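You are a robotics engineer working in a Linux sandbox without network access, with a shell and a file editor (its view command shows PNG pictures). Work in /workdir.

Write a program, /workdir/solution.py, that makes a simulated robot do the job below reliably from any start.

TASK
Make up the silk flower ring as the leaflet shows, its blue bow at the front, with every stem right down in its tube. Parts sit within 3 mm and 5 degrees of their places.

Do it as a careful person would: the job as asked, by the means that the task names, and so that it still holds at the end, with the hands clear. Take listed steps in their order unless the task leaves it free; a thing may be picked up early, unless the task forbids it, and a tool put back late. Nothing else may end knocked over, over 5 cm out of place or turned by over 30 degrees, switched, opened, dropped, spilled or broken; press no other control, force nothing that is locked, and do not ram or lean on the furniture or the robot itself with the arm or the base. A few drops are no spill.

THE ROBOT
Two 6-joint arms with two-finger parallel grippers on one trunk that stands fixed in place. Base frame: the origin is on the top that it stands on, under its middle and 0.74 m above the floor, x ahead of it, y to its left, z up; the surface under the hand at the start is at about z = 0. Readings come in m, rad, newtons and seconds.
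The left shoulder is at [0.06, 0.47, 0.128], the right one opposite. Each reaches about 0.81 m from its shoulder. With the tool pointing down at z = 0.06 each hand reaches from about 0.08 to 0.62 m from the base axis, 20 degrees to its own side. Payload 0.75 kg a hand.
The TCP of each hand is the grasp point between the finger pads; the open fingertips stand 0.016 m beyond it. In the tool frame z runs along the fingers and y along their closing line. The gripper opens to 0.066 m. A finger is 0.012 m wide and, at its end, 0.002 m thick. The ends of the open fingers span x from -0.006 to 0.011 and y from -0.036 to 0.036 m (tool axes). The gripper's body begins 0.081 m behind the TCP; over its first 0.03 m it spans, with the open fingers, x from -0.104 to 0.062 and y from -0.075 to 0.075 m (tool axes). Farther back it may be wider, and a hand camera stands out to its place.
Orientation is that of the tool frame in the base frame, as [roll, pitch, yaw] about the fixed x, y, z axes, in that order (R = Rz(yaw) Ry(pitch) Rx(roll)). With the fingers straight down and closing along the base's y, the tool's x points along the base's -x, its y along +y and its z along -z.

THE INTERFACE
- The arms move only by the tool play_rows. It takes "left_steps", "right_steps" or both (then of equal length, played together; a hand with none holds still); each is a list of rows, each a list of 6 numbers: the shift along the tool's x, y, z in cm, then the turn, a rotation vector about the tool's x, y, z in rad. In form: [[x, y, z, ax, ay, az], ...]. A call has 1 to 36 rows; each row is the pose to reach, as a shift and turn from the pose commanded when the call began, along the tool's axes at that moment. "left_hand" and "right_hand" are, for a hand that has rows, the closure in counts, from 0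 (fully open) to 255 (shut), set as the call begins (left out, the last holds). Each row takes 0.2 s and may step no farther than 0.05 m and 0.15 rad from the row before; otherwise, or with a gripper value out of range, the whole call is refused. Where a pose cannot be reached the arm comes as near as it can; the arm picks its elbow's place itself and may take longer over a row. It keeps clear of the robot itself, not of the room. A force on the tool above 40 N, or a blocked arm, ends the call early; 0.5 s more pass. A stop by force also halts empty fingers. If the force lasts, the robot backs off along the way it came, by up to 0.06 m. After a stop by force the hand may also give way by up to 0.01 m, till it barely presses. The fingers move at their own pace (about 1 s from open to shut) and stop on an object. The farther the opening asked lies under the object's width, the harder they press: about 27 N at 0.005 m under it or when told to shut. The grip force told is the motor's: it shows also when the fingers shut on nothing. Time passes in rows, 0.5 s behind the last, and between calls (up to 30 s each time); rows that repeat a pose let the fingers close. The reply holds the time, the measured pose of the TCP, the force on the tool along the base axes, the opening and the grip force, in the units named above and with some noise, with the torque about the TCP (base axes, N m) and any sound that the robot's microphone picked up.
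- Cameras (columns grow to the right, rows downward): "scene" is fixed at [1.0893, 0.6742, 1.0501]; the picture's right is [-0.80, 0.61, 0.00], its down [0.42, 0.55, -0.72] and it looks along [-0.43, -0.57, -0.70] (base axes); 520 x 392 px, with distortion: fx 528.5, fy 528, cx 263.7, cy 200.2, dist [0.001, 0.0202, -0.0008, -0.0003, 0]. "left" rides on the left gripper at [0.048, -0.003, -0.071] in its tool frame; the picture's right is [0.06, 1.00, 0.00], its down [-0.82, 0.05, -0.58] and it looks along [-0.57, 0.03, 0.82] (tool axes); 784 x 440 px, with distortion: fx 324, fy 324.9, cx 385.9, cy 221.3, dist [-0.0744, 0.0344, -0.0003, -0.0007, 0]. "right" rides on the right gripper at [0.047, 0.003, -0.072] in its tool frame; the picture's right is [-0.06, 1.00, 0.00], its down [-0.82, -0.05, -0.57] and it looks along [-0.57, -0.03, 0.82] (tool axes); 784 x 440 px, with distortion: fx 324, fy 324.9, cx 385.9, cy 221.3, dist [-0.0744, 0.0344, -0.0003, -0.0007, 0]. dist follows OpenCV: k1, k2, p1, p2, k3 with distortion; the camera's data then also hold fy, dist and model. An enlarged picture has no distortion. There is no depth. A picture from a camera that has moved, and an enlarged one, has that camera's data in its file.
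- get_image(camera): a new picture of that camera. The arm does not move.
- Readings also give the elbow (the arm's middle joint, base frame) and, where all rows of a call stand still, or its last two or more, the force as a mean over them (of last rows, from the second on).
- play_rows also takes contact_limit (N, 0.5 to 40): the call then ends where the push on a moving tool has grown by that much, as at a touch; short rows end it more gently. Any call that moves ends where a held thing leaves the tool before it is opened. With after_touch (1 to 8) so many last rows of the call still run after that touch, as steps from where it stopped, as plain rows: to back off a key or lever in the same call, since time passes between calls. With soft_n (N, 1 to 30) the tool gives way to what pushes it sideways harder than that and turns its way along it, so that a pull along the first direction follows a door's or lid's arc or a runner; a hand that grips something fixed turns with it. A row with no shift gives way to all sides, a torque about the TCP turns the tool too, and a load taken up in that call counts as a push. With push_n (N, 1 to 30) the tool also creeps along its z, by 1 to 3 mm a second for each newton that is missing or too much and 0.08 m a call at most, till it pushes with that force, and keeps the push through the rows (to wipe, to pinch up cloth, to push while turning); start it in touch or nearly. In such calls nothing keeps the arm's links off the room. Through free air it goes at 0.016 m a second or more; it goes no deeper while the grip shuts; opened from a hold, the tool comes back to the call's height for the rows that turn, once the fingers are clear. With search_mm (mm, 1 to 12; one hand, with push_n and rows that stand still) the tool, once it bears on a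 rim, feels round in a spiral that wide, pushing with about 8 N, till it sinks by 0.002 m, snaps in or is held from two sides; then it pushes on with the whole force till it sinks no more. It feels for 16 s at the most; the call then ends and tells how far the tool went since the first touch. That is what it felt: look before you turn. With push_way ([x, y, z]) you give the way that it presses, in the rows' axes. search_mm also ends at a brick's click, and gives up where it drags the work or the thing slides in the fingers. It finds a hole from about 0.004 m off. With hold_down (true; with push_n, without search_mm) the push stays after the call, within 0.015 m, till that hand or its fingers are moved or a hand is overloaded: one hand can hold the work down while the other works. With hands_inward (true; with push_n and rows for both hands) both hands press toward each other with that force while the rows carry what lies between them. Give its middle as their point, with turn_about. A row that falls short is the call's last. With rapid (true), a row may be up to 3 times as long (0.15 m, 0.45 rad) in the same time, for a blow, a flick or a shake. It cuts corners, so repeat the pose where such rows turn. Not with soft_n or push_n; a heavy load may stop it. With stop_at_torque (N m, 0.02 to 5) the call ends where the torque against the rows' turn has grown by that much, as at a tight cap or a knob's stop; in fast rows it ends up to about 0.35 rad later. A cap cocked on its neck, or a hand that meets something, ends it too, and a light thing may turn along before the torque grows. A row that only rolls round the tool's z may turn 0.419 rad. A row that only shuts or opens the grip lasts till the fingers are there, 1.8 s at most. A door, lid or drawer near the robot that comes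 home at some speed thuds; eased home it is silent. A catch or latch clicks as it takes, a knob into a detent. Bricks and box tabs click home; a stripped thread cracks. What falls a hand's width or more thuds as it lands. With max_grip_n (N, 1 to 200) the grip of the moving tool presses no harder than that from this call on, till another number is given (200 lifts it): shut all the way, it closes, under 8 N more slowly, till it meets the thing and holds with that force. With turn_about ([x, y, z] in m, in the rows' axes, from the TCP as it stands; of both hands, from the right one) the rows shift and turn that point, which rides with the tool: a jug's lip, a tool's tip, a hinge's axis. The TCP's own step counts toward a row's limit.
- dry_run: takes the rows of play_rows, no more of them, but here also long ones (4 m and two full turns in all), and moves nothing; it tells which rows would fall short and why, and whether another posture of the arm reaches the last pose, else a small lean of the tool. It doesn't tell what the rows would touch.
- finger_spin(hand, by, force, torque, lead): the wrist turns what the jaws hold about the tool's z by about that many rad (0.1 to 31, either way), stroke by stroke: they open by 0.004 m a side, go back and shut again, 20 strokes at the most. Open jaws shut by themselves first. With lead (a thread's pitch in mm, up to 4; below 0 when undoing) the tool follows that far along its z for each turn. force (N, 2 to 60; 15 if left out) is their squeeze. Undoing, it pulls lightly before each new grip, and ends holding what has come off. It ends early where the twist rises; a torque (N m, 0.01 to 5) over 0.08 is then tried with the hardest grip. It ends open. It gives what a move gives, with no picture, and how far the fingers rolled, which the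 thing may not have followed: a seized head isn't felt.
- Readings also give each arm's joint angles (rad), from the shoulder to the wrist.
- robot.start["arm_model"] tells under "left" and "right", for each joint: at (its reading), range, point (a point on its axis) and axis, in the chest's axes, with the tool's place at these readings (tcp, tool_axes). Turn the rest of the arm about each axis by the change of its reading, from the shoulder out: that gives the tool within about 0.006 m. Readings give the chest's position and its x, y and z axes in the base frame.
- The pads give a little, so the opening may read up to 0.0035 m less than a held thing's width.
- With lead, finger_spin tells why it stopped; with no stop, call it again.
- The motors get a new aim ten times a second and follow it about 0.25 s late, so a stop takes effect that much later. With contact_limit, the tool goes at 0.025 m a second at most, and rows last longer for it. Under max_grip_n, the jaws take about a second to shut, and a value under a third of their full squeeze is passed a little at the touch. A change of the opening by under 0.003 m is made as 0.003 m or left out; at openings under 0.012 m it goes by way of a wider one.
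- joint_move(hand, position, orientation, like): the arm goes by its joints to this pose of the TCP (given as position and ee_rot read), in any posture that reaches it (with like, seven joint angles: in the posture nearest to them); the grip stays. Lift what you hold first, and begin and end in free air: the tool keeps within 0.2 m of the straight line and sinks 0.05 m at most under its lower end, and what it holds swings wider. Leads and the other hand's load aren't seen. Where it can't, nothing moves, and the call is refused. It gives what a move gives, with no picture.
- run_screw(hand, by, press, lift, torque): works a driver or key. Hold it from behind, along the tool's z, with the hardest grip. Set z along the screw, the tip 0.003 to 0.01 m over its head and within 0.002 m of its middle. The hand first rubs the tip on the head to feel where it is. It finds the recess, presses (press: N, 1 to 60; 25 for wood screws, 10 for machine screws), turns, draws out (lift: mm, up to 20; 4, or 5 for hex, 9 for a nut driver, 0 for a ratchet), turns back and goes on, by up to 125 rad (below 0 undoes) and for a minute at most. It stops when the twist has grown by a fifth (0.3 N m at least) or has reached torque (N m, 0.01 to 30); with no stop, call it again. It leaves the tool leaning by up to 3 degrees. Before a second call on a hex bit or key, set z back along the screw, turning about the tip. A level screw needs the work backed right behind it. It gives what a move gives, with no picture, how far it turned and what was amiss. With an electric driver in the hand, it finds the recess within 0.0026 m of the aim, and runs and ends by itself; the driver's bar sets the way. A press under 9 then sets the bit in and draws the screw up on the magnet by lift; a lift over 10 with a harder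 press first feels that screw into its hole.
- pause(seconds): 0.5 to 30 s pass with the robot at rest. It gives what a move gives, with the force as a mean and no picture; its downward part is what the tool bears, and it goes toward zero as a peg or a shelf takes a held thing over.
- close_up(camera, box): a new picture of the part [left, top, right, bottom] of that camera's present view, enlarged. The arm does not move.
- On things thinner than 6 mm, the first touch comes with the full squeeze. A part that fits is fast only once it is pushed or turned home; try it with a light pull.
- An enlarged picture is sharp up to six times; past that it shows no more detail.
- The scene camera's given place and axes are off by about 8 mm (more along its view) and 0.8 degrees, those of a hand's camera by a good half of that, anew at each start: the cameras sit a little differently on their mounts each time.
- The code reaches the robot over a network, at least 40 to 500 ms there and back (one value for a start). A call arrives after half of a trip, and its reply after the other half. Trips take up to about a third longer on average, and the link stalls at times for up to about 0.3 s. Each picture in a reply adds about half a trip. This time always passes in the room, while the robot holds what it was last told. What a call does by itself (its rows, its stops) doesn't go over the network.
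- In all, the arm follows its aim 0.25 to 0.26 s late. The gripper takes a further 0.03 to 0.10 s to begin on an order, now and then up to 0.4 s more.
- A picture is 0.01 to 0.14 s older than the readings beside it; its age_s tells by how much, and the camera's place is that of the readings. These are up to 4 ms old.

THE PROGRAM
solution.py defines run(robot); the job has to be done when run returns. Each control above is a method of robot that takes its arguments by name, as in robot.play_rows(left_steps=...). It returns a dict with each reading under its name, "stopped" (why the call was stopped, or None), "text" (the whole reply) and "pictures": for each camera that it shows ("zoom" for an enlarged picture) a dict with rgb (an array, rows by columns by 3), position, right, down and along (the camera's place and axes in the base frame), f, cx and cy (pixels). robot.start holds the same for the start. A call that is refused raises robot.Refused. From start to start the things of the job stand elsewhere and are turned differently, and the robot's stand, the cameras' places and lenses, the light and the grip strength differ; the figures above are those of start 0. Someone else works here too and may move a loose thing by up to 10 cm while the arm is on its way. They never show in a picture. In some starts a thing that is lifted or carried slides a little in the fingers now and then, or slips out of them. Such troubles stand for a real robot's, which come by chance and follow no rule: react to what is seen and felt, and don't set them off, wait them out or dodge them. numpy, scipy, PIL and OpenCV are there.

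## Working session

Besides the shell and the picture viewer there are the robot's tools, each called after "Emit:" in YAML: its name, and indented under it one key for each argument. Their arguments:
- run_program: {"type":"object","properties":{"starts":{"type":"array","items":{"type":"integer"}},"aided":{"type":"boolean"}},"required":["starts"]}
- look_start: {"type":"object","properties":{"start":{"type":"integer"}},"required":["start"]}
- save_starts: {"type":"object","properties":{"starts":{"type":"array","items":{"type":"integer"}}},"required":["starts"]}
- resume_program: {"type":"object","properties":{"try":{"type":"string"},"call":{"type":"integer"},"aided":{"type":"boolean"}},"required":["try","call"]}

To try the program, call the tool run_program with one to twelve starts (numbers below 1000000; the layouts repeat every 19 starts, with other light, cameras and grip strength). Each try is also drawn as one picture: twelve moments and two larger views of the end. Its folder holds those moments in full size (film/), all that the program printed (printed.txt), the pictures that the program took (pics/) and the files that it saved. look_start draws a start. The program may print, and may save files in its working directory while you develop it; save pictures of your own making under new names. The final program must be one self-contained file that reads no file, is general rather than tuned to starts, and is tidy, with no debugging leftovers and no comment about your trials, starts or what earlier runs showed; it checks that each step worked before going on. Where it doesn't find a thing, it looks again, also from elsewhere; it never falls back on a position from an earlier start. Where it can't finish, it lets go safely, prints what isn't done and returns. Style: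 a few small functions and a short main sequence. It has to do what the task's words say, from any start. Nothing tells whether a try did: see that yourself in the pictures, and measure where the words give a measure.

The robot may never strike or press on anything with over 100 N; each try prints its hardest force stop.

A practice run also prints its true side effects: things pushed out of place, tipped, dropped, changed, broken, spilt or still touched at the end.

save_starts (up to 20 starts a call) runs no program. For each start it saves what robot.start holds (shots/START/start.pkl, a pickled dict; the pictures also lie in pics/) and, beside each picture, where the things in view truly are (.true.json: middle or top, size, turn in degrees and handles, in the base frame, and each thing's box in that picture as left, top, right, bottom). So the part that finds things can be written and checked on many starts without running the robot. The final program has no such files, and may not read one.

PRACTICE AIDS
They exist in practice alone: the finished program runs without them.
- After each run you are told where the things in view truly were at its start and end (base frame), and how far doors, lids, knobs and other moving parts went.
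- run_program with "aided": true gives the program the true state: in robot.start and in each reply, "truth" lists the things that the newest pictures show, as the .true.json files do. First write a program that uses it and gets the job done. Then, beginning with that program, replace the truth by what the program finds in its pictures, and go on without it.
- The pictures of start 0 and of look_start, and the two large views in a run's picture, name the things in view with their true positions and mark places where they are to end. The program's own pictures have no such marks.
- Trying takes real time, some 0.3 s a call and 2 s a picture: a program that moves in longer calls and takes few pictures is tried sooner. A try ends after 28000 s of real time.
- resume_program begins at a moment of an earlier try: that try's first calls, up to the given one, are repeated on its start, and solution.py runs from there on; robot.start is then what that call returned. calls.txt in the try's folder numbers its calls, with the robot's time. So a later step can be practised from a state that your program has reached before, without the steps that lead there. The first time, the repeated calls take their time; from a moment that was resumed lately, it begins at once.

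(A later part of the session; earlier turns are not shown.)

Emit:
run_program:
  starts: [2]
  aided: true

```text
start 2: the program ran to its end; ended at 7 s after 8 calls; force stops 0; side effects: none; picture: runs/003_start2/film.png
truly, at the start (base frame, m): flower ring base middle [0.441, -0.057, 0.027], turned 90.0 degrees; silk daisy pick middle [0.464, -0.337, 0.05], turned 87.0 degrees; silk rose pick middle [0.56, 0.16, 0.054], turned 97.0 degrees; silk anemone pick middle [0.447, 0.3, 0.052], turned 97.0 degrees; silk rose pick middle [0.457, -0.414, 0.054], turned 87.0 degrees; silk daisy pick middle [0.378, -0.255, 0.05], turned 87.0 degrees; silk rose pick middle [0.457, 0.226, 0.054], turned 97.0 degrees; silk anemone pick middle [0.552, -0.338, 0.052], turned 87.0 degrees; silk rose pick middle [0.374, -0.333, 0.054], turned 87.0 degrees; eucalyptus sprig middle [0.467, 0.145, 0.054], turned 97.0 degrees; berry sprig middle [0.551, -0.417, 0.055], turned 87.0 degrees; eucalyptus sprig middle [0.367, -0.409, 0.054], turned 87.0 degrees; berry sprig middle [0.54, 0.314, 0.055], turned 97.0 degrees; eucalyptus sprig middle [0.357, 0.289, 0.054], turned 97.0 degrees; berry sprig middle [0.468, -0.259, 0.055], turned 87.0 degrees; eucalyptus sprig middle [0.546, 0.235, 0.054], turned 97.0 degrees
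truly, at the end (base frame, m): flower ring base middle [0.441, -0.057, 0.027], turned 90.0 degrees; silk daisy pick middle [0.464, -0.337, 0.05], turned 87.0 degrees; silk rose pick middle [0.56, 0.16, 0.054], turned 97.0 degrees; silk anemone pick middle [0.447, 0.3, 0.052], turned 97.0 degrees; silk rose pick middle [0.457, -0.414, 0.054], turned 87.0 degrees; silk daisy pick middle [0.378, -0.255, 0.05], turned 87.0 degrees; silk rose pick middle [0.457, 0.226, 0.054], turned 97.0 degrees; silk anemone pick middle [0.552, -0.338, 0.052], turned 87.0 degrees; silk rose pick middle [0.374, -0.333, 0.054], turned 87.0 degrees; eucalyptus sprig middle [0.467, 0.145, 0.054], turned 97.0 degrees; berry sprig middle [0.551, -0.417, 0.055], turned 87.0 degrees; eucalyptus sprig middle [0.367, -0.409, 0.054], turned 87.0 degrees; berry sprig middle [0.54, 0.314, 0.055], turned 97.0 degrees; eucalyptus sprig middle [0.357, 0.289, 0.054], turned 97.0 degrees; berry sprig middle [0.468, -0.259, 0.055], turned 87.0 degrees; eucalyptus sprig middle [0.546, 0.235, 0.054], turned 97.0 degrees
, -0.409, 0.054], "size": [0.04, 0.04, 0.089], "yaw": 87.0, "tilt": 3, "foot_top_z": [0.008, 0.099]}, {"name": "berry sprig", "centre": [0.54, 0.314, 0.055], "size": [0.035, 0.035, 0.092], "yaw": 97.0, "tilt": 3, "foot_top_z": [0.008, 0.102]}, {"name": "eucalyptus sprig", "centre": [0.357, 0.289, 0.054], "size": [0.04, 0.04, 0.089], "yaw": 97.0, "tilt": 3, "foot_top_z": [0.008, 0.099]}, {"name": "berry sprig", "centre": [0.468, -0.259, 0.055], "size": [0.035, 0.035, 0.092], "yaw": 87.0, "tilt": 3, "foot_top_z": [0.008, 0.102]}, {"name": "eucalyptus sprig", "centre": [0.546, 0.235, 0.054], "size": [0.04, 0.04, 0.089], "yaw": 97.0, "tilt": 3, "foot_top_z": [0.008, 0.099]}]
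t: 1.8
left_position: [0.3335, 0.4193, 0.2652]
left_ee_rot: [3.138, -0.016, 3.138]
left_ft_force: [5.2, -2.1, 2.7]
left_wrist_torque: [0.04, -0.17, 0.03]
left_gripper_width: 0.066
left_gripper_force: 0.0
left_joint angles: [0.183, -0.25, 0.0, 1.716, 0.0, 1.693, 0.18]
left_elbow: [0.044, 0.4729, 0.433]
right_position: [0.2977, -0.1897, 0.2649]
right_ee_rot: [-3.131, -0.009, -3.138]
right_ft_force: [0.4, 0.0, -0.5]
right_wrist_torque: [0.06, -0.01, 0.0]
right_gripper_width: 0.066
right_gripper_force: 0.2
right_joint angles: [0.867, 0.045, 0.0, 1.393, 0.0, 1.717, 0.862]
right_elbow: [0.107, -0.4142, 0.425]
chest position: [-0.0, -0.0002, 0.1281]
chest axes: [[1.0, 0.0001, 0.0], [-0.0001, 1.0, 0.0], [0.0, 0.0, 1.0]]
t: 3.7
left_position: [0.3327, 0.4194, 0.2642]
left_ee_rot: [3.138, -0.02, 3.138]
left_ft_force: [5.1, -0.6, 2.0]
left_wrist_torque: [0.05, -0.13, 0.03]
left_gripper_width: 0.066
left_gripper_force: 0.0
left_joint angles: [0.183, -0.253, 0.0, 1.721, 0.0, 1.693, 0.18]
left_elbow: [0.0429, 0.473, 0.4331]
right_position: [0.332, -0.4497, 0.2649]
right_ee_rot: [-3.138, -0.019, 3.141]
right_ft_force: [5.4, 0.8, 3.5]
right_wrist_torque: [-0.09, 0.09, -0.04]
right_gripper_width: 0.066
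right_gripper_force: 0.0
right_joint angles: [0.077, -0.267, 0.0, 1.731, -0.003, 1.696, 0.075]
right_elbow: [0.039, -0.4721, 0.4331]
chest position: [-0.0, -0.0002, 0.1281]
chest axes: [[1.0, 0.0, 0.0], [0.0, 1.0, 0.0], [0.0, 0.0, 1.0]]
dict_keys(['stopped', 'text', 'taken', 'truth', 'pictures']) taken
2.17 times; it has an f, cx and cy of its own {'zoom': {'position': array([1.012 , 0.5069, 0.7096]), 'right': array([-0.7437,  0.6685,  0.    ]), 'down': array([ 0.4037,  0.4491, -0.7971]), 'along': array([-0.5329, -0.5928, -0.6038]), 'f': 989.0, 'cx': 45.2, 'cy': 254.8, 'age_s': 0.093, 'rgb': (392, 520, 3)}}
```

```bash
cd /workdir; ls -R runs/003_start2; cat runs/003_start2/calls.txt; python3 -c "
from PIL import Image
import glob
fs=sorted(glob.glob('runs/003_start2/pics/*zoom*.png'))
print(fs)
W=Image.new('RGB',(1560*1,1176))
for i,f in enumerate(fs[1:]):
    im=Image.open(f); print(im.size); W.paste(im.resize((780,588),Image.LANCZOS),((i//2)*780,(i%2)*588))
W.save('v/a.png')
"
```

```text
runs/003_start2:
calls.txt
film
film.png
pics
printed.txt
solution.py

runs/003_start2/film:
00_0s.png
01_0s.png
02_0s.png
03_4s.png
04_4s.png
05_4s.png
06_4s.png
07_4s.png
08_4s.png
09_7s.png
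10_7s.png
11_7s.png

runs/003_start2/pics:
000_left.json
000_left.png
000_right.json
000_right.png
000_scene.json
000_scene.png
003_scene.json
003_scene.png
004_zoom.json
004_zoom.png
005_zoom.json
005_zoom.png
006_zoom.json
006_zoom.png
007_zoom.json
007_zoom.png
008_zoom.json
008_zoom.png
1 1.8 s joint_move
2 3.7 s joint_move
3 4.0 s get_image
4 4.6 s close_up
5 5.1 s close_up
6 5.6 s close_up
7 6.1 s close_up
8 6.7 s close_up
['runs/003_start2/pics/004_zoom.png', 'runs/003_start2/pics/005_zoom.png', 'runs/003_start2/pics/006_zoom.png', 'runs/003_start2/pics/007_zoom.png', 'runs/003_start2/pics/008_zoom.png']
(520, 392)
(520, 392)
(520, 392)
(520, 392)
```

View /workdir/v/a.png

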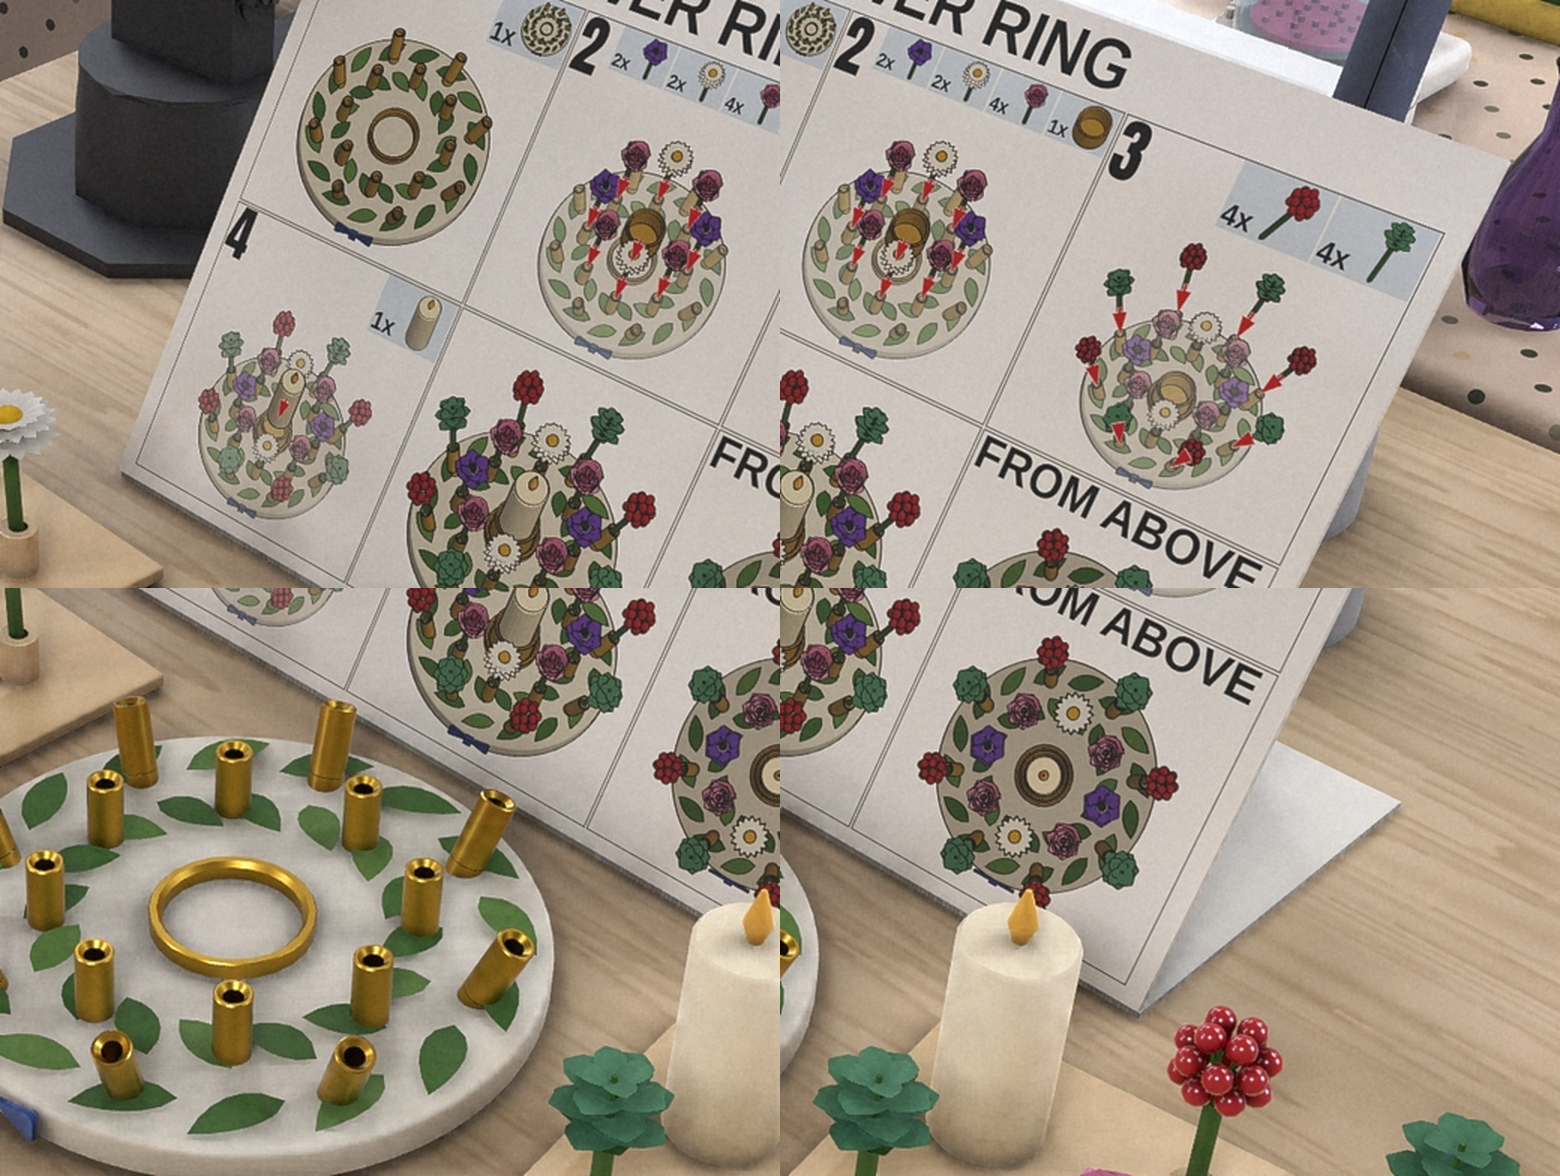

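View /workdir/runs/003_start2/film.png

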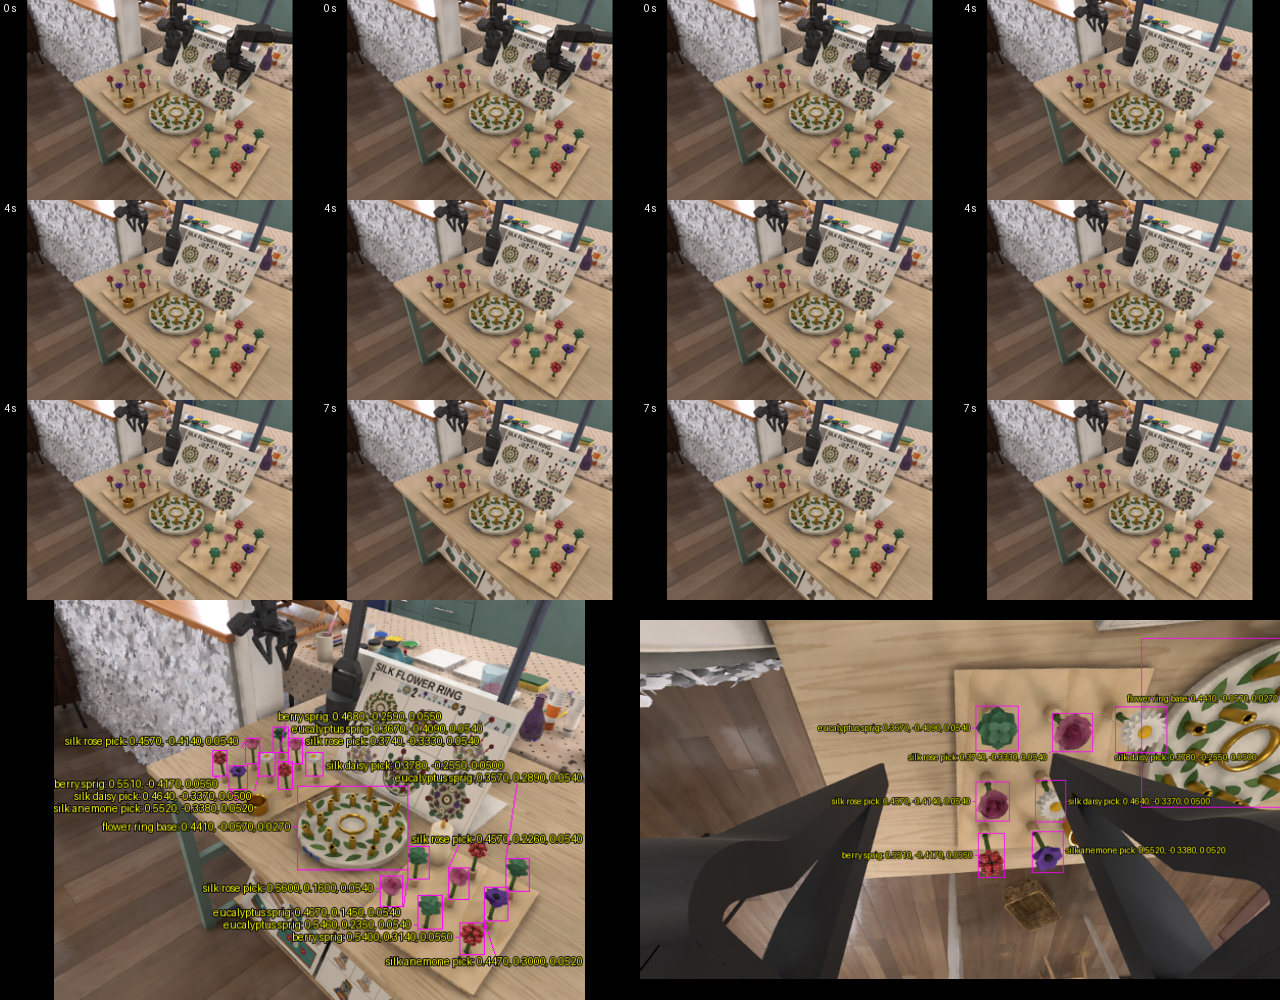

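```bash
cd /workdir; cat > solution.py <<'EOF'
import numpy as np, json, pickle, time
from scipy.spatial.transform import Rotation as Rot
from PIL import Image

def proj(c, p):
    d = np.array(p) - c['position']
    z = d @ c['along']
    return np.array([c['cx'] + c['f'] * (d @ c['right']) / z, c['cy'] + c['f'] * (d @ c['down']) / z])

def zoom(robot, name, c, p, half):
    u = proj(c, p)
    d = np.linalg.norm(np.array(p) - c['position'])
    h = half * c['f'] / d
    H, W = c['rgb'].shape[:2]
    w = h * W / H
    box = [max(0,u[0] - w), max(0,u[1] - h), min(W,u[0] + w), min(H,u[1] + h)]
    r = robot.close_up(camera=name, box=[float(x) for x in box])
    print(box, r['text'], r['pictures']['zoom']['rgb'].shape)
    return r

def run(robot):
    s = robot.start
    T = s['truth']
    ring = [t for t in T if 'ring' in t['name']][0]
    C = np.array(ring['centre'])
    r = robot.joint_move(hand='left', position=[0.33, 0.42, 0.27], orientation=[np.pi, 0, np.pi])
    r = robot.joint_move(hand='right', position=[0.33, -0.45, 0.27], orientation=[np.pi, 0, np.pi])
    r = robot.get_image(camera='scene')
    c = r['pictures']['scene']
    zoom(robot, 'scene', c, C, 0.11)
    for dx, dy in [(0.06, 0.06), (-0.06, 0.06), (0.06, -0.06), (-0.06, -0.06)]:
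        zoom(robot, 'scene', c, C + [dx, dy, 0], 0.065)
    zoom(robot, 'scene', c, [0.26, 0.08, 0.06], 0.075)
    zoom(robot, 'scene', c, [0.33, -0.45, 0.33], 0.12)
    t0 = time.time()
    r = robot.play_rows(right_steps=[[0, 0, 1, 0, 0, 0]])
    print(time.time() - t0, r.keys(), r.get('pictures', {}).keys(), r['text'])
    r = robot.dry_run(right_steps=[[-15, 40, 1, 0, 0, 0]])
    print(r)
    yaw = np.pi + 0.78
    R = Rot.from_euler('xyz', [np.pi, 0, yaw])
    r = robot.joint_move(hand='right', position=[C[0] - 0.06, C[1] - 0.06, 0.2], orientation=list(R.as_euler('xyz')))
    print(r['text'])
    r = robot.get_image(camera='right')
    c = r['pictures']['right']
    zoom(robot, 'right', c, C + [-0.07, -0.07, 0], 0.03)
    zoom(robot, 'right', c, C + [-0.04, -0.04, 0], 0.06)
EOF
```

```text
(no output)
```

Emit:
run_program:
  starts: [2,6]
  aided: true

```text
start 2: the program ran to its end; ended at 13 s after 16 calls; force stops 0; side effects: none; picture: runs/004_start2/film.png
truly, at the start (base frame, m): flower ring base middle [0.441, -0.057, 0.027], turned 90.0 degrees; silk daisy pick middle [0.464, -0.337, 0.05], turned 87.0 degrees; silk rose pick middle [0.56, 0.16, 0.054], turned 97.0 degrees; silk anemone pick middle [0.447, 0.3, 0.052], turned 97.0 degrees; silk rose pick middle [0.457, -0.414, 0.054], turned 87.0 degrees; silk daisy pick middle [0.378, -0.255, 0.05], turned 87.0 degrees; silk rose pick middle [0.457, 0.226, 0.054], turned 97.0 degrees; silk anemone pick middle [0.552, -0.338, 0.052], turned 87.0 degrees; silk rose pick middle [0.374, -0.333, 0.054], turned 87.0 degrees; eucalyptus sprig middle [0.467, 0.145, 0.054], turned 97.0 degrees; berry sprig middle [0.551, -0.417, 0.055], turned 87.0 degrees; eucalyptus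 sprig middle [0.367, -0.409, 0.054], turned 87.0 degrees; berry sprig middle [0.54, 0.314, 0.055], turned 97.0 degrees; eucalyptus sprig middle [0.357, 0.289, 0.054], turned 97.0 degrees; berry sprig middle [0.468, -0.259, 0.055], turned 87.0 degrees; eucalyptus sprig middle [0.546, 0.235, 0.054], turned 97.0 degrees
truly, at the end (base frame, m): flower ring base middle [0.441, -0.057, 0.027], turned 90.0 degrees; silk daisy pick middle [0.464, -0.337, 0.05], turned 87.0 degrees; silk rose pick middle [0.56, 0.16, 0.054], turned 97.0 degrees; silk anemone pick middle [0.447, 0.3, 0.052], turned 97.0 degrees; silk rose pick middle [0.457, -0.414, 0.054], turned 87.0 degrees; silk daisy pick middle [0.378, -0.255, 0.05], turned 87.0 degrees; silk rose pick middle [0.457, 0.226, 0.054], turned 97.0 degrees; silk anemone pick middle [0.552, -0.338, 0.052], turned 87.0 degrees; silk rose pick middle [0.374, -0.333, 0.054], turned 87.0 degrees; eucalyptus sprig middle [0.467, 0.145, 0.054], turned 97.0 degrees; berry sprig middle [0.551, -0.417, 0.055], turned 87.0 degrees; eucalyptus sprig middle [0.367, -0.409, 0.054], turned 87.0 degrees; berry sprig middle [0.54, 0.314, 0.055], turned 97.0 degrees; eucalyptus sprig middle [0.357, 0.289, 0.054], turned 97.0 degrees; berry sprig middle [0.468, -0.259, 0.055], turned 87.0 degrees; eucalyptus sprig middle [0.546, 0.235, 0.054], turned 97.0 degrees
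 0.038, 0.09], 'yaw': 97.0, 'tilt': 3, 'foot_top_z': [0.008, 0.101]}, {'name': 'silk anemone pick', 'centre': [0.552, -0.338, 0.052], 'size': [0.042, 0.042, 0.085], 'yaw': 87.0, 'tilt': 3, 'foot_top_z': [0.008, 0.095]}, {'name': 'silk rose pick', 'centre': [0.374, -0.333, 0.054], 'size': [0.038, 0.038, 0.09], 'yaw': 87.0, 'tilt': 3, 'foot_top_z': [0.008, 0.101]}, {'name': 'eucalyptus sprig', 'centre': [0.467, 0.145, 0.054], 'size': [0.04, 0.04, 0.089], 'yaw': 97.0, 'tilt': 3, 'foot_top_z': [0.008, 0.099]}, {'name': 'berry sprig', 'centre': [0.551, -0.417, 0.055], 'size': [0.035, 0.035, 0.092], 'yaw': 87.0, 'tilt': 3, 'foot_top_z': [0.008, 0.102]}, {'name': 'eucalyptus sprig', 'centre': [0.367, -0.409, 0.054], 'size': [0.04, 0.04, 0.089], 'yaw': 87.0, 'tilt': 3, 'foot_top_z': [0.008, 0.099]}, {'name': 'berry sprig', 'centre': [0.54, 0.314, 0.055], 'size': [0.035, 0.035, 0.092], 'yaw': 97.0, 'tilt': 3, 'foot_top_z': [0.008, 0.102]}, {'name': 'eucalyptus sprig', 'centre': [0.357, 0.289, 0.054], 'size': [0.04, 0.04, 0.089], 'yaw': 97.0, 'tilt': 3, 'foot_top_z': [0.008, 0.099]}, {'name': 'berry sprig', 'centre': [0.468, -0.259, 0.055], 'size': [0.035, 0.035, 0.092], 'yaw': 87.0, 'tilt': 3, 'foot_top_z': [0.008, 0.102]}, {'name': 'eucalyptus sprig', 'centre': [0.546, 0.235, 0.054], 'size': [0.04, 0.04, 0.089], 'yaw': 97.0, 'tilt': 3, 'foot_top_z': [0.008, 0.099]}], 'pictures': {}}
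t: 11.2
left_position: [0.3317, 0.4198, 0.2646]
left_ee_rot: [3.138, -0.02, 3.14]
left_ft_force: [2.9, -0.7, -0.1]
left_wrist_torque: [0.02, -0.11, -0.02]
left_gripper_width: 0.066
left_gripper_force: 0.0
left_joint angles: [0.182, -0.255, 0.0, 1.723, 0.0, 1.695, 0.18]
left_elbow: [0.042, 0.473, 0.4329]
right_position: [0.3781, -0.1186, 0.1928]
right_ee_rot: [-3.141, -0.022, -2.361]
right_ft_force: [-7.1, -7.3, -3.0]
right_wrist_torque: [-0.06, 0.04, 0.03]
right_gripper_width: 0.066
right_gripper_force: 0.1
right_joint angles: [0.834, 0.428, 0.0, 1.087, 0.002, 1.648, 0.054]
right_elbow: [0.18, -0.3372, 0.3758]
chest position: [-0.0, -0.0002, 0.1281]
chest axes: [[1.0, 0.0001, 0.0], [-0.0001, 1.0, 0.0], [0.0, 0.0, 1.0]]
[np.float64(312.405187731708), np.float64(25.844346888979693), np.float64(456.39933435483965), np.float64(106.6573883611454)] 5.23 times; it has an f, cx and cy of its own (443, 784, 3)
[np.float64(249.84333957436473), np.float64(51.09763533923413), np.float64(526.6886700684054), np.float64(206.47001469813446)] 2.75 times; it has an f, cx and cy of its own (443, 784, 3)

start 6: the program ran to its end; ended at 16 s after 16 calls; force stops 0; side effects: none; picture: runs/004_start6/film.png
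truly, at the start (base frame, m): flower ring base middle [0.449, -0.068, 0.027], turned 93.0 degrees; silk daisy pick middle [0.462, -0.343, 0.05], turned 90.0 degrees; silk rose pick middle [0.538, 0.159, 0.054], turned 84.0 degrees; silk anemone pick middle [0.46, 0.321, 0.052], turned 84.0 degrees; silk rose pick middle [0.459, -0.42, 0.054], turned 90.0 degrees; silk daisy pick middle [0.372, -0.265, 0.05], turned 90.0 degrees; silk rose pick middle [0.454, 0.247, 0.054], turned 84.0 degrees; silk anemone pick middle [0.55, -0.339, 0.052], turned 90.0 degrees; silk rose pick middle [0.372, -0.343, 0.054], turned 90.0 degrees; eucalyptus sprig middle [0.445, 0.166, 0.054], turned 84.0 degrees; berry sprig middle [0.553, -0.418, 0.055], turned 90.0 degrees; eucalyptus sprig middle [0.369, -0.42, 0.054], turned 90.0 degrees; berry sprig middle [0.554, 0.314, 0.055], turned 84.0 degrees; eucalyptus sprig middle [0.371, 0.331, 0.054], turned 84.0 degrees; berry sprig middle [0.462, -0.265, 0.055], turned 90.0 degrees; eucalyptus sprig middle [0.542, 0.235, 0.054], turned 84.0 degrees
truly, at the end (base frame, m): flower ring base middle [0.449, -0.068, 0.027], turned 93.0 degrees; silk daisy pick middle [0.462, -0.343, 0.05], turned 90.0 degrees; silk rose pick middle [0.538, 0.159, 0.054], turned 84.0 degrees; silk anemone pick middle [0.46, 0.321, 0.052], turned 84.0 degrees; silk rose pick middle [0.459, -0.42, 0.054], turned 90.0 degrees; silk daisy pick middle [0.372, -0.265, 0.05], turned 90.0 degrees; silk rose pick middle [0.454, 0.247, 0.054], turned 84.0 degrees; silk anemone pick middle [0.55, -0.339, 0.052], turned 90.0 degrees; silk rose pick middle [0.372, -0.343, 0.054], turned 90.0 degrees; eucalyptus sprig middle [0.445, 0.166, 0.054], turned 84.0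 degrees; berry sprig middle [0.553, -0.418, 0.055], turned 90.0 degrees; eucalyptus sprig middle [0.369, -0.42, 0.054], turned 90.0 degrees; berry sprig middle [0.554, 0.314, 0.055], turned 84.0 degrees; eucalyptus sprig middle [0.371, 0.331, 0.054], turned 84.0 degrees; berry sprig middle [0.462, -0.265, 0.055], turned 90.0 degrees; eucalyptus sprig middle [0.542, 0.235, 0.054], turned 84.0 degrees
.038, 0.09], 'yaw': 84.0, 'tilt': 3, 'foot_top_z': [0.008, 0.101]}, {'name': 'silk anemone pick', 'centre': [0.55, -0.339, 0.052], 'size': [0.042, 0.042, 0.085], 'yaw': 90.0, 'tilt': 3, 'foot_top_z': [0.008, 0.095]}, {'name': 'silk rose pick', 'centre': [0.372, -0.343, 0.054], 'size': [0.038, 0.038, 0.09], 'yaw': 90.0, 'tilt': 3, 'foot_top_z': [0.008, 0.101]}, {'name': 'eucalyptus sprig', 'centre': [0.445, 0.166, 0.054], 'size': [0.04, 0.04, 0.089], 'yaw': 84.0, 'tilt': 3, 'foot_top_z': [0.008, 0.099]}, {'name': 'berry sprig', 'centre': [0.553, -0.418, 0.055], 'size': [0.035, 0.035, 0.092], 'yaw': 90.0, 'tilt': 3, 'foot_top_z': [0.008, 0.102]}, {'name': 'eucalyptus sprig', 'centre': [0.369, -0.42, 0.054], 'size': [0.04, 0.04, 0.089], 'yaw': 90.0, 'tilt': 3, 'foot_top_z': [0.008, 0.099]}, {'name': 'berry sprig', 'centre': [0.554, 0.314, 0.055], 'size': [0.035, 0.035, 0.092], 'yaw': 84.0, 'tilt': 3, 'foot_top_z': [0.008, 0.102]}, {'name': 'eucalyptus sprig', 'centre': [0.371, 0.331, 0.054], 'size': [0.04, 0.04, 0.089], 'yaw': 84.0, 'tilt': 3, 'foot_top_z': [0.008, 0.099]}, {'name': 'berry sprig', 'centre': [0.462, -0.265, 0.055], 'size': [0.035, 0.035, 0.092], 'yaw': 90.0, 'tilt': 3, 'foot_top_z': [0.008, 0.102]}, {'name': 'eucalyptus sprig', 'centre': [0.542, 0.235, 0.054], 'size': [0.04, 0.04, 0.089], 'yaw': 84.0, 'tilt': 3, 'foot_top_z': [0.008, 0.099]}], 'pictures': {}}
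t: 13.6
left_position: [0.3312, 0.4194, 0.2643]
left_ee_rot: [3.139, -0.019, -3.141]
left_ft_force: [3.1, -0.9, 1.4]
left_wrist_torque: [-0.01, 0.12, 0.03]
left_gripper_width: 0.0659
left_gripper_force: 0.0
left_joint angles: [0.183, -0.258, 0.0, 1.726, 0.002, 1.693, 0.182]
left_elbow: [0.0409, 0.4731, 0.4331]
right_position: [0.3865, -0.1294, 0.1929]
right_ee_rot: [3.141, -0.028, -2.358]
right_ft_force: [-6.3, -5.6, -3.6]
right_wrist_torque: [-0.05, 0.04, -0.01]
right_gripper_width: 0.0659
right_gripper_force: 0.1
right_joint angles: [0.806, 0.422, 0.0, 1.096, 0.0, 1.649, 0.023]
right_elbow: [0.1829, -0.3419, 0.377]
chest position: [-0.0, 0.0001, 0.128]
chest axes: [[1.0, 0.0001, 0.0], [-0.0001, 1.0, 0.0], [0.0, 0.0, 1.0]]
[np.float64(313.121226366712), np.float64(25.678077758458457), np.float64(457.1655523354574), np.float64(106.51928110826454)] 5.24 times; it has an f, cx and cy of its own (443, 784, 3)
[np.float64(250.1653036926029), np.float64(51.00111025720011), np.float64(527.3390658782644), np.float64(206.5578135246632)] 2.75 times; it has an f, cx and cy of its own (443, 784, 3)
```

```bash
cd /workdir; grep -n "dict_keys" runs/004_start2/printed.txt | cut -c1-900; grep -n "stopped" runs/004_start2/printed.txt | cut -c1-900; cat runs/004_start2/calls.txt | tr '\n' ';'; ls runs/004_start2/pics/*.png
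cat > mont.py <<'EOF'
import sys
from PIL import Image, ImageDraw
def mont(fs, out, cols=2, w=780, label=True):
    ims=[Image.open(f).convert('RGB') if isinstance(f,str) else f for f in fs]
    ims=[im.resize((w,int(im.size[1]*w/im.size[0])),Image.LANCZOS) for im in ims]
    rows=[ims[i:i+cols] for i in range(0,len(ims),cols)]
    H=sum(max(i.size[1] for i in r) for r in rows)
    W=Image.new('RGB',(w*cols,H)); y=0;k=0
    for r in rows:
        for j,im in enumerate(r):
            if label and isinstance(fs[k],str): ImageDraw.Draw(im).text((3,3),fs[k].split('/')[-1],fill=(255,255,0))
            W.paste(im,(j*w,y)); k+=1
        y+=max(i.size[1] for i in r)
    W.save(out)
if __name__=='__main__':
    mont(sys.argv[4:],sys.argv[1],int(sys.argv[2]),int(sys.argv[3]))
EOF
python3 mont.py v/a.png 2 780 runs/004_start2/pics/004_zoom.png runs/004_start2/pics/009_zoom.png runs/004_start2/pics/010_zoom.png runs/004_start6/pics/010_zoom.png
python3 mont.py v/b.png 2 780 runs/004_start2/pics/01[1-6]*.png
```

```text
8:0.8142609596252441 dict_keys(['stopped', 'text', 't', 'left_position', 'left_ee_rot', 'left_ft_force', 'left_wrist_torque', 'left_gripper_width', 'left_gripper_force', 'left_joint angles', 'left_elbow', 'right_position', 'right_ee_rot', 'right_ft_force', 'right_wrist_torque', 'right_gripper_width', 'right_gripper_force', 'right_joint angles', 'right_elbow', "right joints allow a turn about the tool's z of", 'chest position', 'chest axes', 'truth', 'pictures']) dict_keys([]) t: 8.9
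8:0.8142609596252441 dict_keys(['stopped', 'text', 't', 'left_position', 'left_ee_rot', 'left_ft_force', 'left_wrist_torque', 'left_gripper_width', 'left_gripper_force', 'left_joint angles', 'left_elbow', 'right_position', 'right_ee_rot', 'right_ft_force', 'right_wrist_torque', 'right_gripper_width', 'right_gripper_force', 'right_joint angles', 'right_elbow', "right joints allow a turn about the tool's z of", 'chest position', 'chest axes', 'truth', 'pictures']) dict_keys([]) t: 8.9
28:{'stopped': None, 'text': 'right hand would fall short: row 1 (row 1: the arm is stretched; short by 0.091 m and 0.0 rad; no clear posture reaches the last pose from here)', 'right hand would fall short': 'row 1 (row 1: the arm is stretched; short by 0.091 m and 0.0 rad; no clear posture reaches the last pose from here)', 'truth': [{'name': 'flower ring base', 'centre': [0.441, -0.057, 0.027], 'size': [0.25, 0.255, 0.054], 'yaw': 90.0, 'tilt': 0, 'foot_top_z': [0.0, 0.054]}, {'name': 'silk daisy pick', 'centre': [0.464, -0.337, 0.05], 'size': [0.044, 0.044, 0.082], 'yaw': 87.0, 'tilt': 3, 'foot_top_z': [0.008, 0.092]}, {'name': 'silk rose pick', 'centre': [0.56, 0.16, 0.054], 'size': [0.038, 0.038, 0.09], 'yaw': 97.0, 'tilt': 3, 'foot_top_z': [0.008, 0.101]}, {'name': 'silk anemone pick', 'centre': [0.447, 0.3, 0.052], 'size': [0.042, 0.042, 0.085], 'yaw': 97.0, 'tilt': 3, 'foot_top_z
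1 1.8 s joint_move;2 3.7 s joint_move;3 4.0 s get_image;4 4.6 s close_up;5 5.1 s close_up;6 5.6 s close_up;7 6.1 s close_up;8 6.7 s close_up;9 7.2 s close_up;10 7.7 s close_up;11 8.9 s play_rows;12 9.3 s dry_run;13 11.2 s joint_move;14 11.5 s get_image;15 12.1 s close_up;16 12.7 s close_up;runs/004_start2/pics/000_left.png
runs/004_start2/pics/000_right.png
runs/004_start2/pics/000_scene.png
runs/004_start2/pics/003_scene.png
runs/004_start2/pics/004_zoom.png
runs/004_start2/pics/005_zoom.png
runs/004_start2/pics/006_zoom.png
runs/004_start2/pics/007_zoom.png
runs/004_start2/pics/008_zoom.png
runs/004_start2/pics/009_zoom.png
runs/004_start2/pics/010_zoom.png
runs/004_start2/pics/015_right.png
runs/004_start2/pics/016_zoom.png
runs/004_start2/pics/017_zoom.png
```

View /workdir/v/a.png

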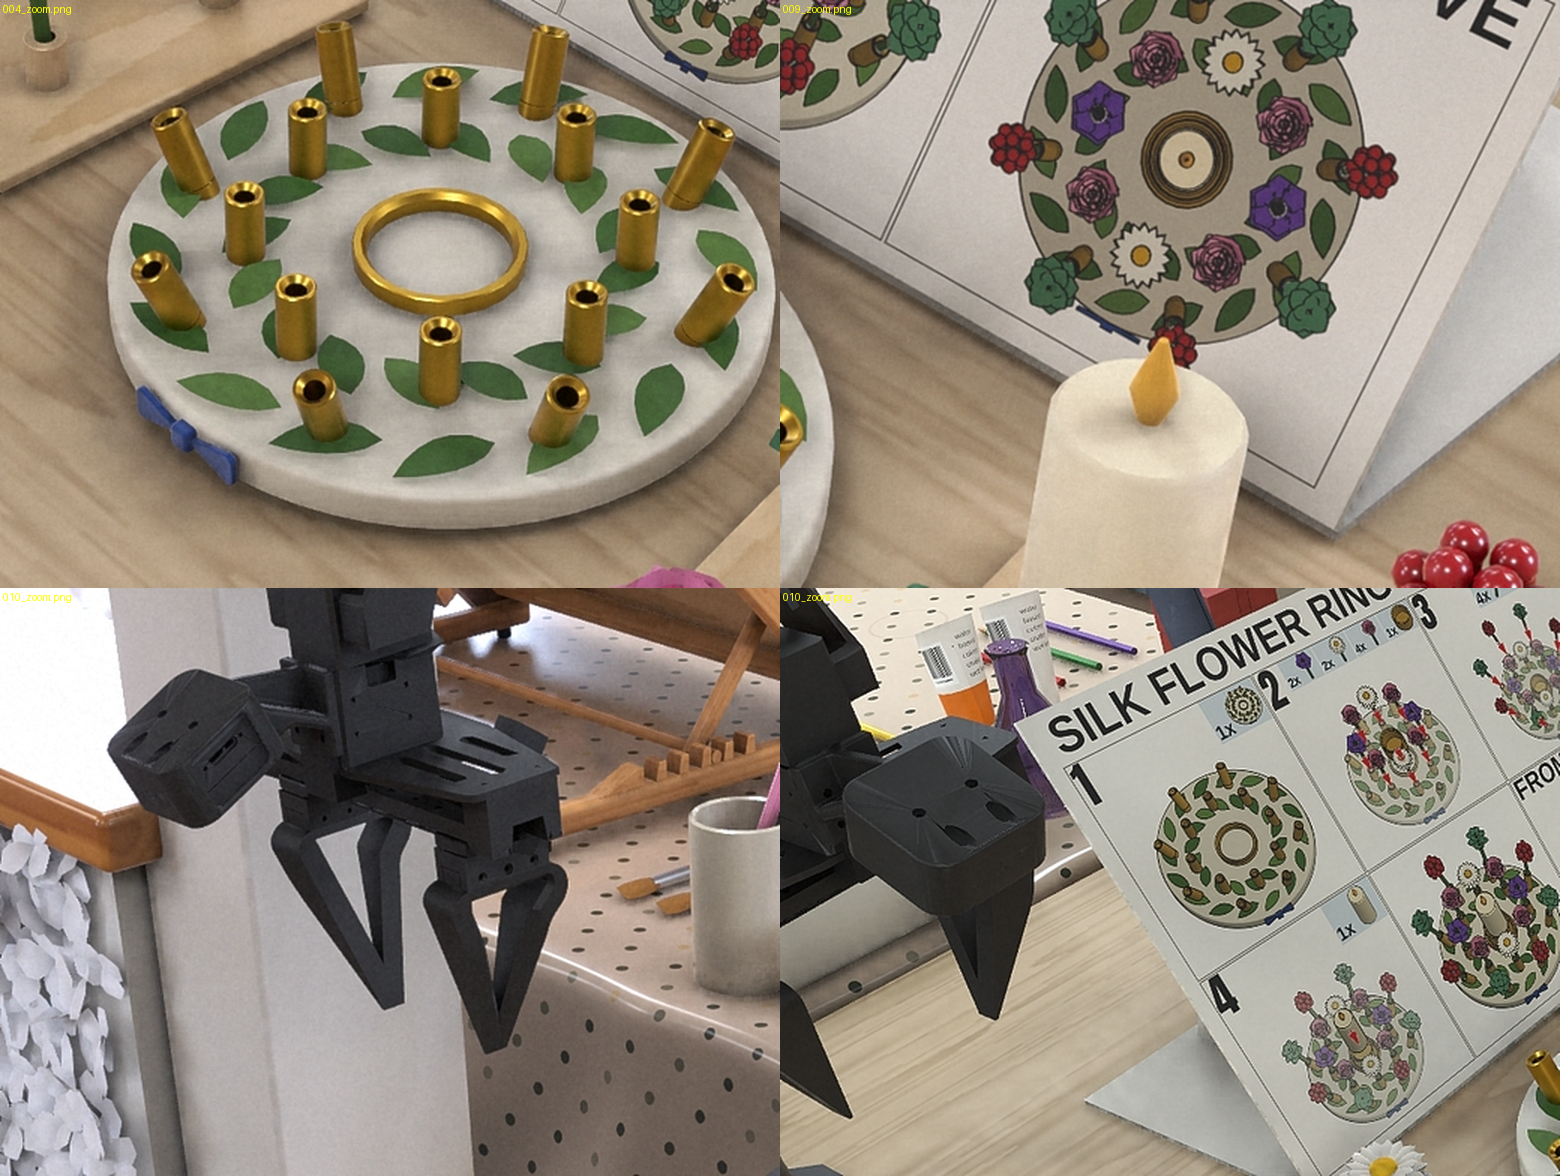

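View /workdir/v/b.png

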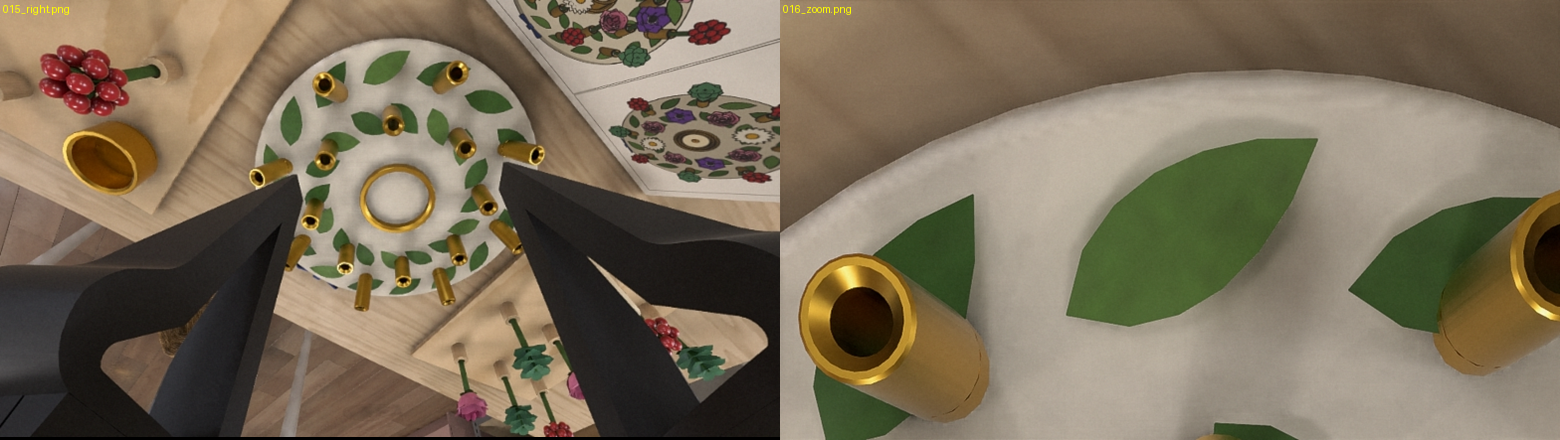

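```bash
cd /workdir; mkdir -p exp; cat > exp/base.py <<'EOF'
import numpy as np, json, pickle, time
from scipy.spatial.transform import Rotation as Rot
SH = {'left': np.array([0.06, 0.47, 0.128]), 'right': np.array([0.06, -0.47, 0.128])}
LOG = []
class A:
    def __init__(s, robot):
        s.r = robot; s.last = robot.start; s.truth = robot.start.get('truth')
    def keep(s, r, tag):
        if 'left_position' in r: s.last = r
        if r.get('truth'): s.truth = r['truth']
        LOG.append((tag, {k: v for k, v in r.items()}))
        return r
    def pose(s, h):
        return np.array(s.last[h + '_position']), Rot.from_euler('xyz', s.last[h + '_ee_rot']).as_matrix()
    def rows(s, h, dp, dR=None, step=0.03, hold=0, tag='rows', n=None, **kw):
        p, R = s.pose(h)
        d = R.T @ np.array(dp, float)
        w = np.zeros(3) if dR is None else R.T @ Rot.from_matrix(dR).as_rotvec()
        n = n or int(max(1, np.ceil(np.linalg.norm(d) / step), np.ceil(np.linalg.norm(w) / 0.12)))
        rows = [list(map(float, np.r_[d * 100, w] * min(k + 1, n) / n)) for k in range(n + hold)]
        return s.keep(s.r.play_rows(**{h + '_steps': rows}, **kw), tag)
    def go(s, h, p, R, it=1, **kw):
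        for _ in range(it):
            p0, R0 = s.pose(h)
            r = s.rows(h, p - p0, R @ R0.T, **kw)
        return r
    def grip(s, h, w, n=5, **kw):
        return s.keep(s.r.play_rows(**{h + '_steps': [[0] * 6] * n, h + '_hand': int(round(255 * (1 - w / 0.066)))}, **kw), 'grip')
    def pic(s, cam, tag='pic'):
        r = s.r.get_image(camera=cam); r['state'] = {k: v for k, v in s.last.items() if k not in ('pictures', 'truth')}; r['cam'] = cam
        return s.keep(r, tag)['pictures'][cam]
    def zoom(s, name, c, p, half, tag='zoom'):
        d = np.array(p) - c['position']; z = d @ c['along']
        u = np.array([c['cx'] + c['f'] * (d @ c['right']) / z, c['cy'] + c['f'] * (d @ c['down']) / z])
        h = half * c['f'] / z
        H, W = c['rgb'].shape[:2]; w = h * W / H
        box = [max(0, u[0] - w), max(0, u[1] - h), min(W, u[0] + w), min(H, u[1] + h)]
        r = s.r.close_up(camera=name, box=[float(x) for x in box]); r['cam'] = name
        return s.keep(r, tag)['pictures']['zoom']
def aim(h, p, tilt, az=0.0, spin=0.0):
    d = np.array(p) - SH[h]
    a = np.arctan2(d[1], d[0]) + np.radians(az)
    return (Rot.from_euler('z', a) * Rot.from_euler('y', -np.radians(tilt)) * Rot.from_euler('xyz', [np.pi, 0, np.pi]) * Rot.from_euler('z', np.radians(spin))).as_matrix()
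def save():
    pickle.dump(LOG, open('log.pkl', 'wb'))
EOF
cat > exp/e1.py <<'EOF'
def run(robot):
    a = A(robot); LOG.clear(); LOG.append(('start', robot.start))
    C = np.array([t for t in a.truth if 'ring' in t['name']][0]['centre']); C[2] = 0
    down = aim('left', SH['left'] + [1, 0, 0], 0)
    home = {'left': np.array([0.36, 0.42, 0.25]), 'right': np.array([0.36, -0.45, 0.25])}
    for h in home: a.go(h, home[h], down)
    c = a.pic('scene'); a.zoom('scene', c, C + [0, 0, 0.03], 0.11); a.zoom('scene', c, [0.26, C[1] + 0.13, 0.06], 0.09)
    rng = np.random.default_rng(1)
    for h in ['right', 'left']:
        u = C - SH[h]; u[2] = 0; u /= np.linalg.norm(u); v = np.array([-u[1], u[0], 0])
        for back, side, z, tilt, az, spin in [(0.1, 0, 0.2, 5, 0, 0), (0.07, 0, 0.13, 10, 0, 0), (0.04, 0, 0.12, 20, 0, 0), (0.1, 0, 0.13, 30, 0, 0), (0.1, 0.03, 0.13, 15, -20, 0), (0.08, -0.04, 0.13, 15, 20, 0), (0.08, 0, 0.15, 12, 0, 25), (0.08, 0, 0.15, 12, 0, -25), (0.07, 0, 0.13, 10, 0, 0)]:
            p = C - u * (back + (0.03 if h == 'left' else 0)) + v * side + [0, 0, z]
            a.go(h, p, aim(h, p, tilt, az, spin), it=2)
            a.pic(h, 'pose')
        for d in [u, v, np.array([0, 0, 1.])]:
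            for sg in [1, 1, 1, 1, -1, -1, -1, -1, -1, -1, 1, 1]:
                a.rows(h, d * sg * 0.002, tag='small')
                if h == 'right': a.pic(h, 'smallpic')
        a.grip(h, 0.04); a.pic(h, 'fing'); a.grip(h, 0.0); a.pic(h, 'fing'); a.grip(h, 0.066)
        a.go(h, a.pose(h)[0] + [0, 0, 0.1], a.pose(h)[1])
        a.go(h, home[h], down)
    save()
EOF
cat exp/base.py exp/e1.py > solution.py
```

```text
(no output)
```

Emit:
run_program:
  starts: [2]
  aided: true

```text
start 2: the program ran to its end; ended at 196 s after 181 calls; force stops 0; side effects: none; picture: runs/005_start2/film.png
truly, at the start (base frame, m): flower ring base middle [0.441, -0.057, 0.027], turned 90.0 degrees; silk daisy pick middle [0.464, -0.337, 0.05], turned 87.0 degrees; silk rose pick middle [0.56, 0.16, 0.054], turned 97.0 degrees; silk anemone pick middle [0.447, 0.3, 0.052], turned 97.0 degrees; silk rose pick middle [0.457, -0.414, 0.054], turned 87.0 degrees; silk daisy pick middle [0.378, -0.255, 0.05], turned 87.0 degrees; silk rose pick middle [0.457, 0.226, 0.054], turned 97.0 degrees; silk anemone pick middle [0.552, -0.338, 0.052], turned 87.0 degrees; silk rose pick middle [0.374, -0.333, 0.054], turned 87.0 degrees; eucalyptus sprig middle [0.467, 0.145, 0.054], turned 97.0 degrees; berry sprig middle [0.551, -0.417, 0.055], turned 87.0 degrees; eucalyptus sprig middle [0.367, -0.409, 0.054], turned 87.0 degrees; berry sprig middle [0.54, 0.314, 0.055], turned 97.0 degrees; eucalyptus sprig middle [0.357, 0.289, 0.054], turned 97.0 degrees; berry sprig middle [0.468, -0.259, 0.055], turned 87.0 degrees; eucalyptus sprig middle [0.546, 0.235, 0.054], turned 97.0 degrees
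truly, at the end (base frame, m): flower ring base middle [0.441, -0.057, 0.027], turned 90.0 degrees; silk daisy pick middle [0.464, -0.337, 0.05], turned 87.0 degrees; silk rose pick middle [0.56, 0.16, 0.054], turned 97.0 degrees; silk anemone pick middle [0.447, 0.3, 0.052], turned 97.0 degrees; silk rose pick middle [0.457, -0.414, 0.054], turned 87.0 degrees; silk daisy pick middle [0.378, -0.255, 0.05], turned 87.0 degrees; silk rose pick middle [0.457, 0.226, 0.054], turned 97.0 degrees; silk anemone pick middle [0.552, -0.338, 0.052], turned 87.0 degrees; silk rose pick middle [0.374, -0.333, 0.054], turned 87.0 degrees; eucalyptus sprig middle [0.467, 0.145, 0.054], turned 97.0 degrees; berry sprig middle [0.551, -0.417, 0.055], turned 87.0 degrees; eucalyptus sprig middle [0.367, -0.409, 0.054], turned 87.0 degrees; berry sprig middle [0.54, 0.314, 0.055], turned 97.0 degrees; eucalyptus sprig middle [0.357, 0.289, 0.054], turned 97.0 degrees; berry sprig middle [0.468, -0.259, 0.055], turned 87.0 degrees; eucalyptus sprig middle [0.546, 0.235, 0.054], turned 97.0 degrees
```

```bash
cd /workdir; ls runs runs/005*/
```

```text
runs:
002_start1
003_start2
004_start2
004_start6
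005_start2

runs/005_start2/:
calls.txt
film
film.png
log.pkl
pics
printed.txt
solution.py
```

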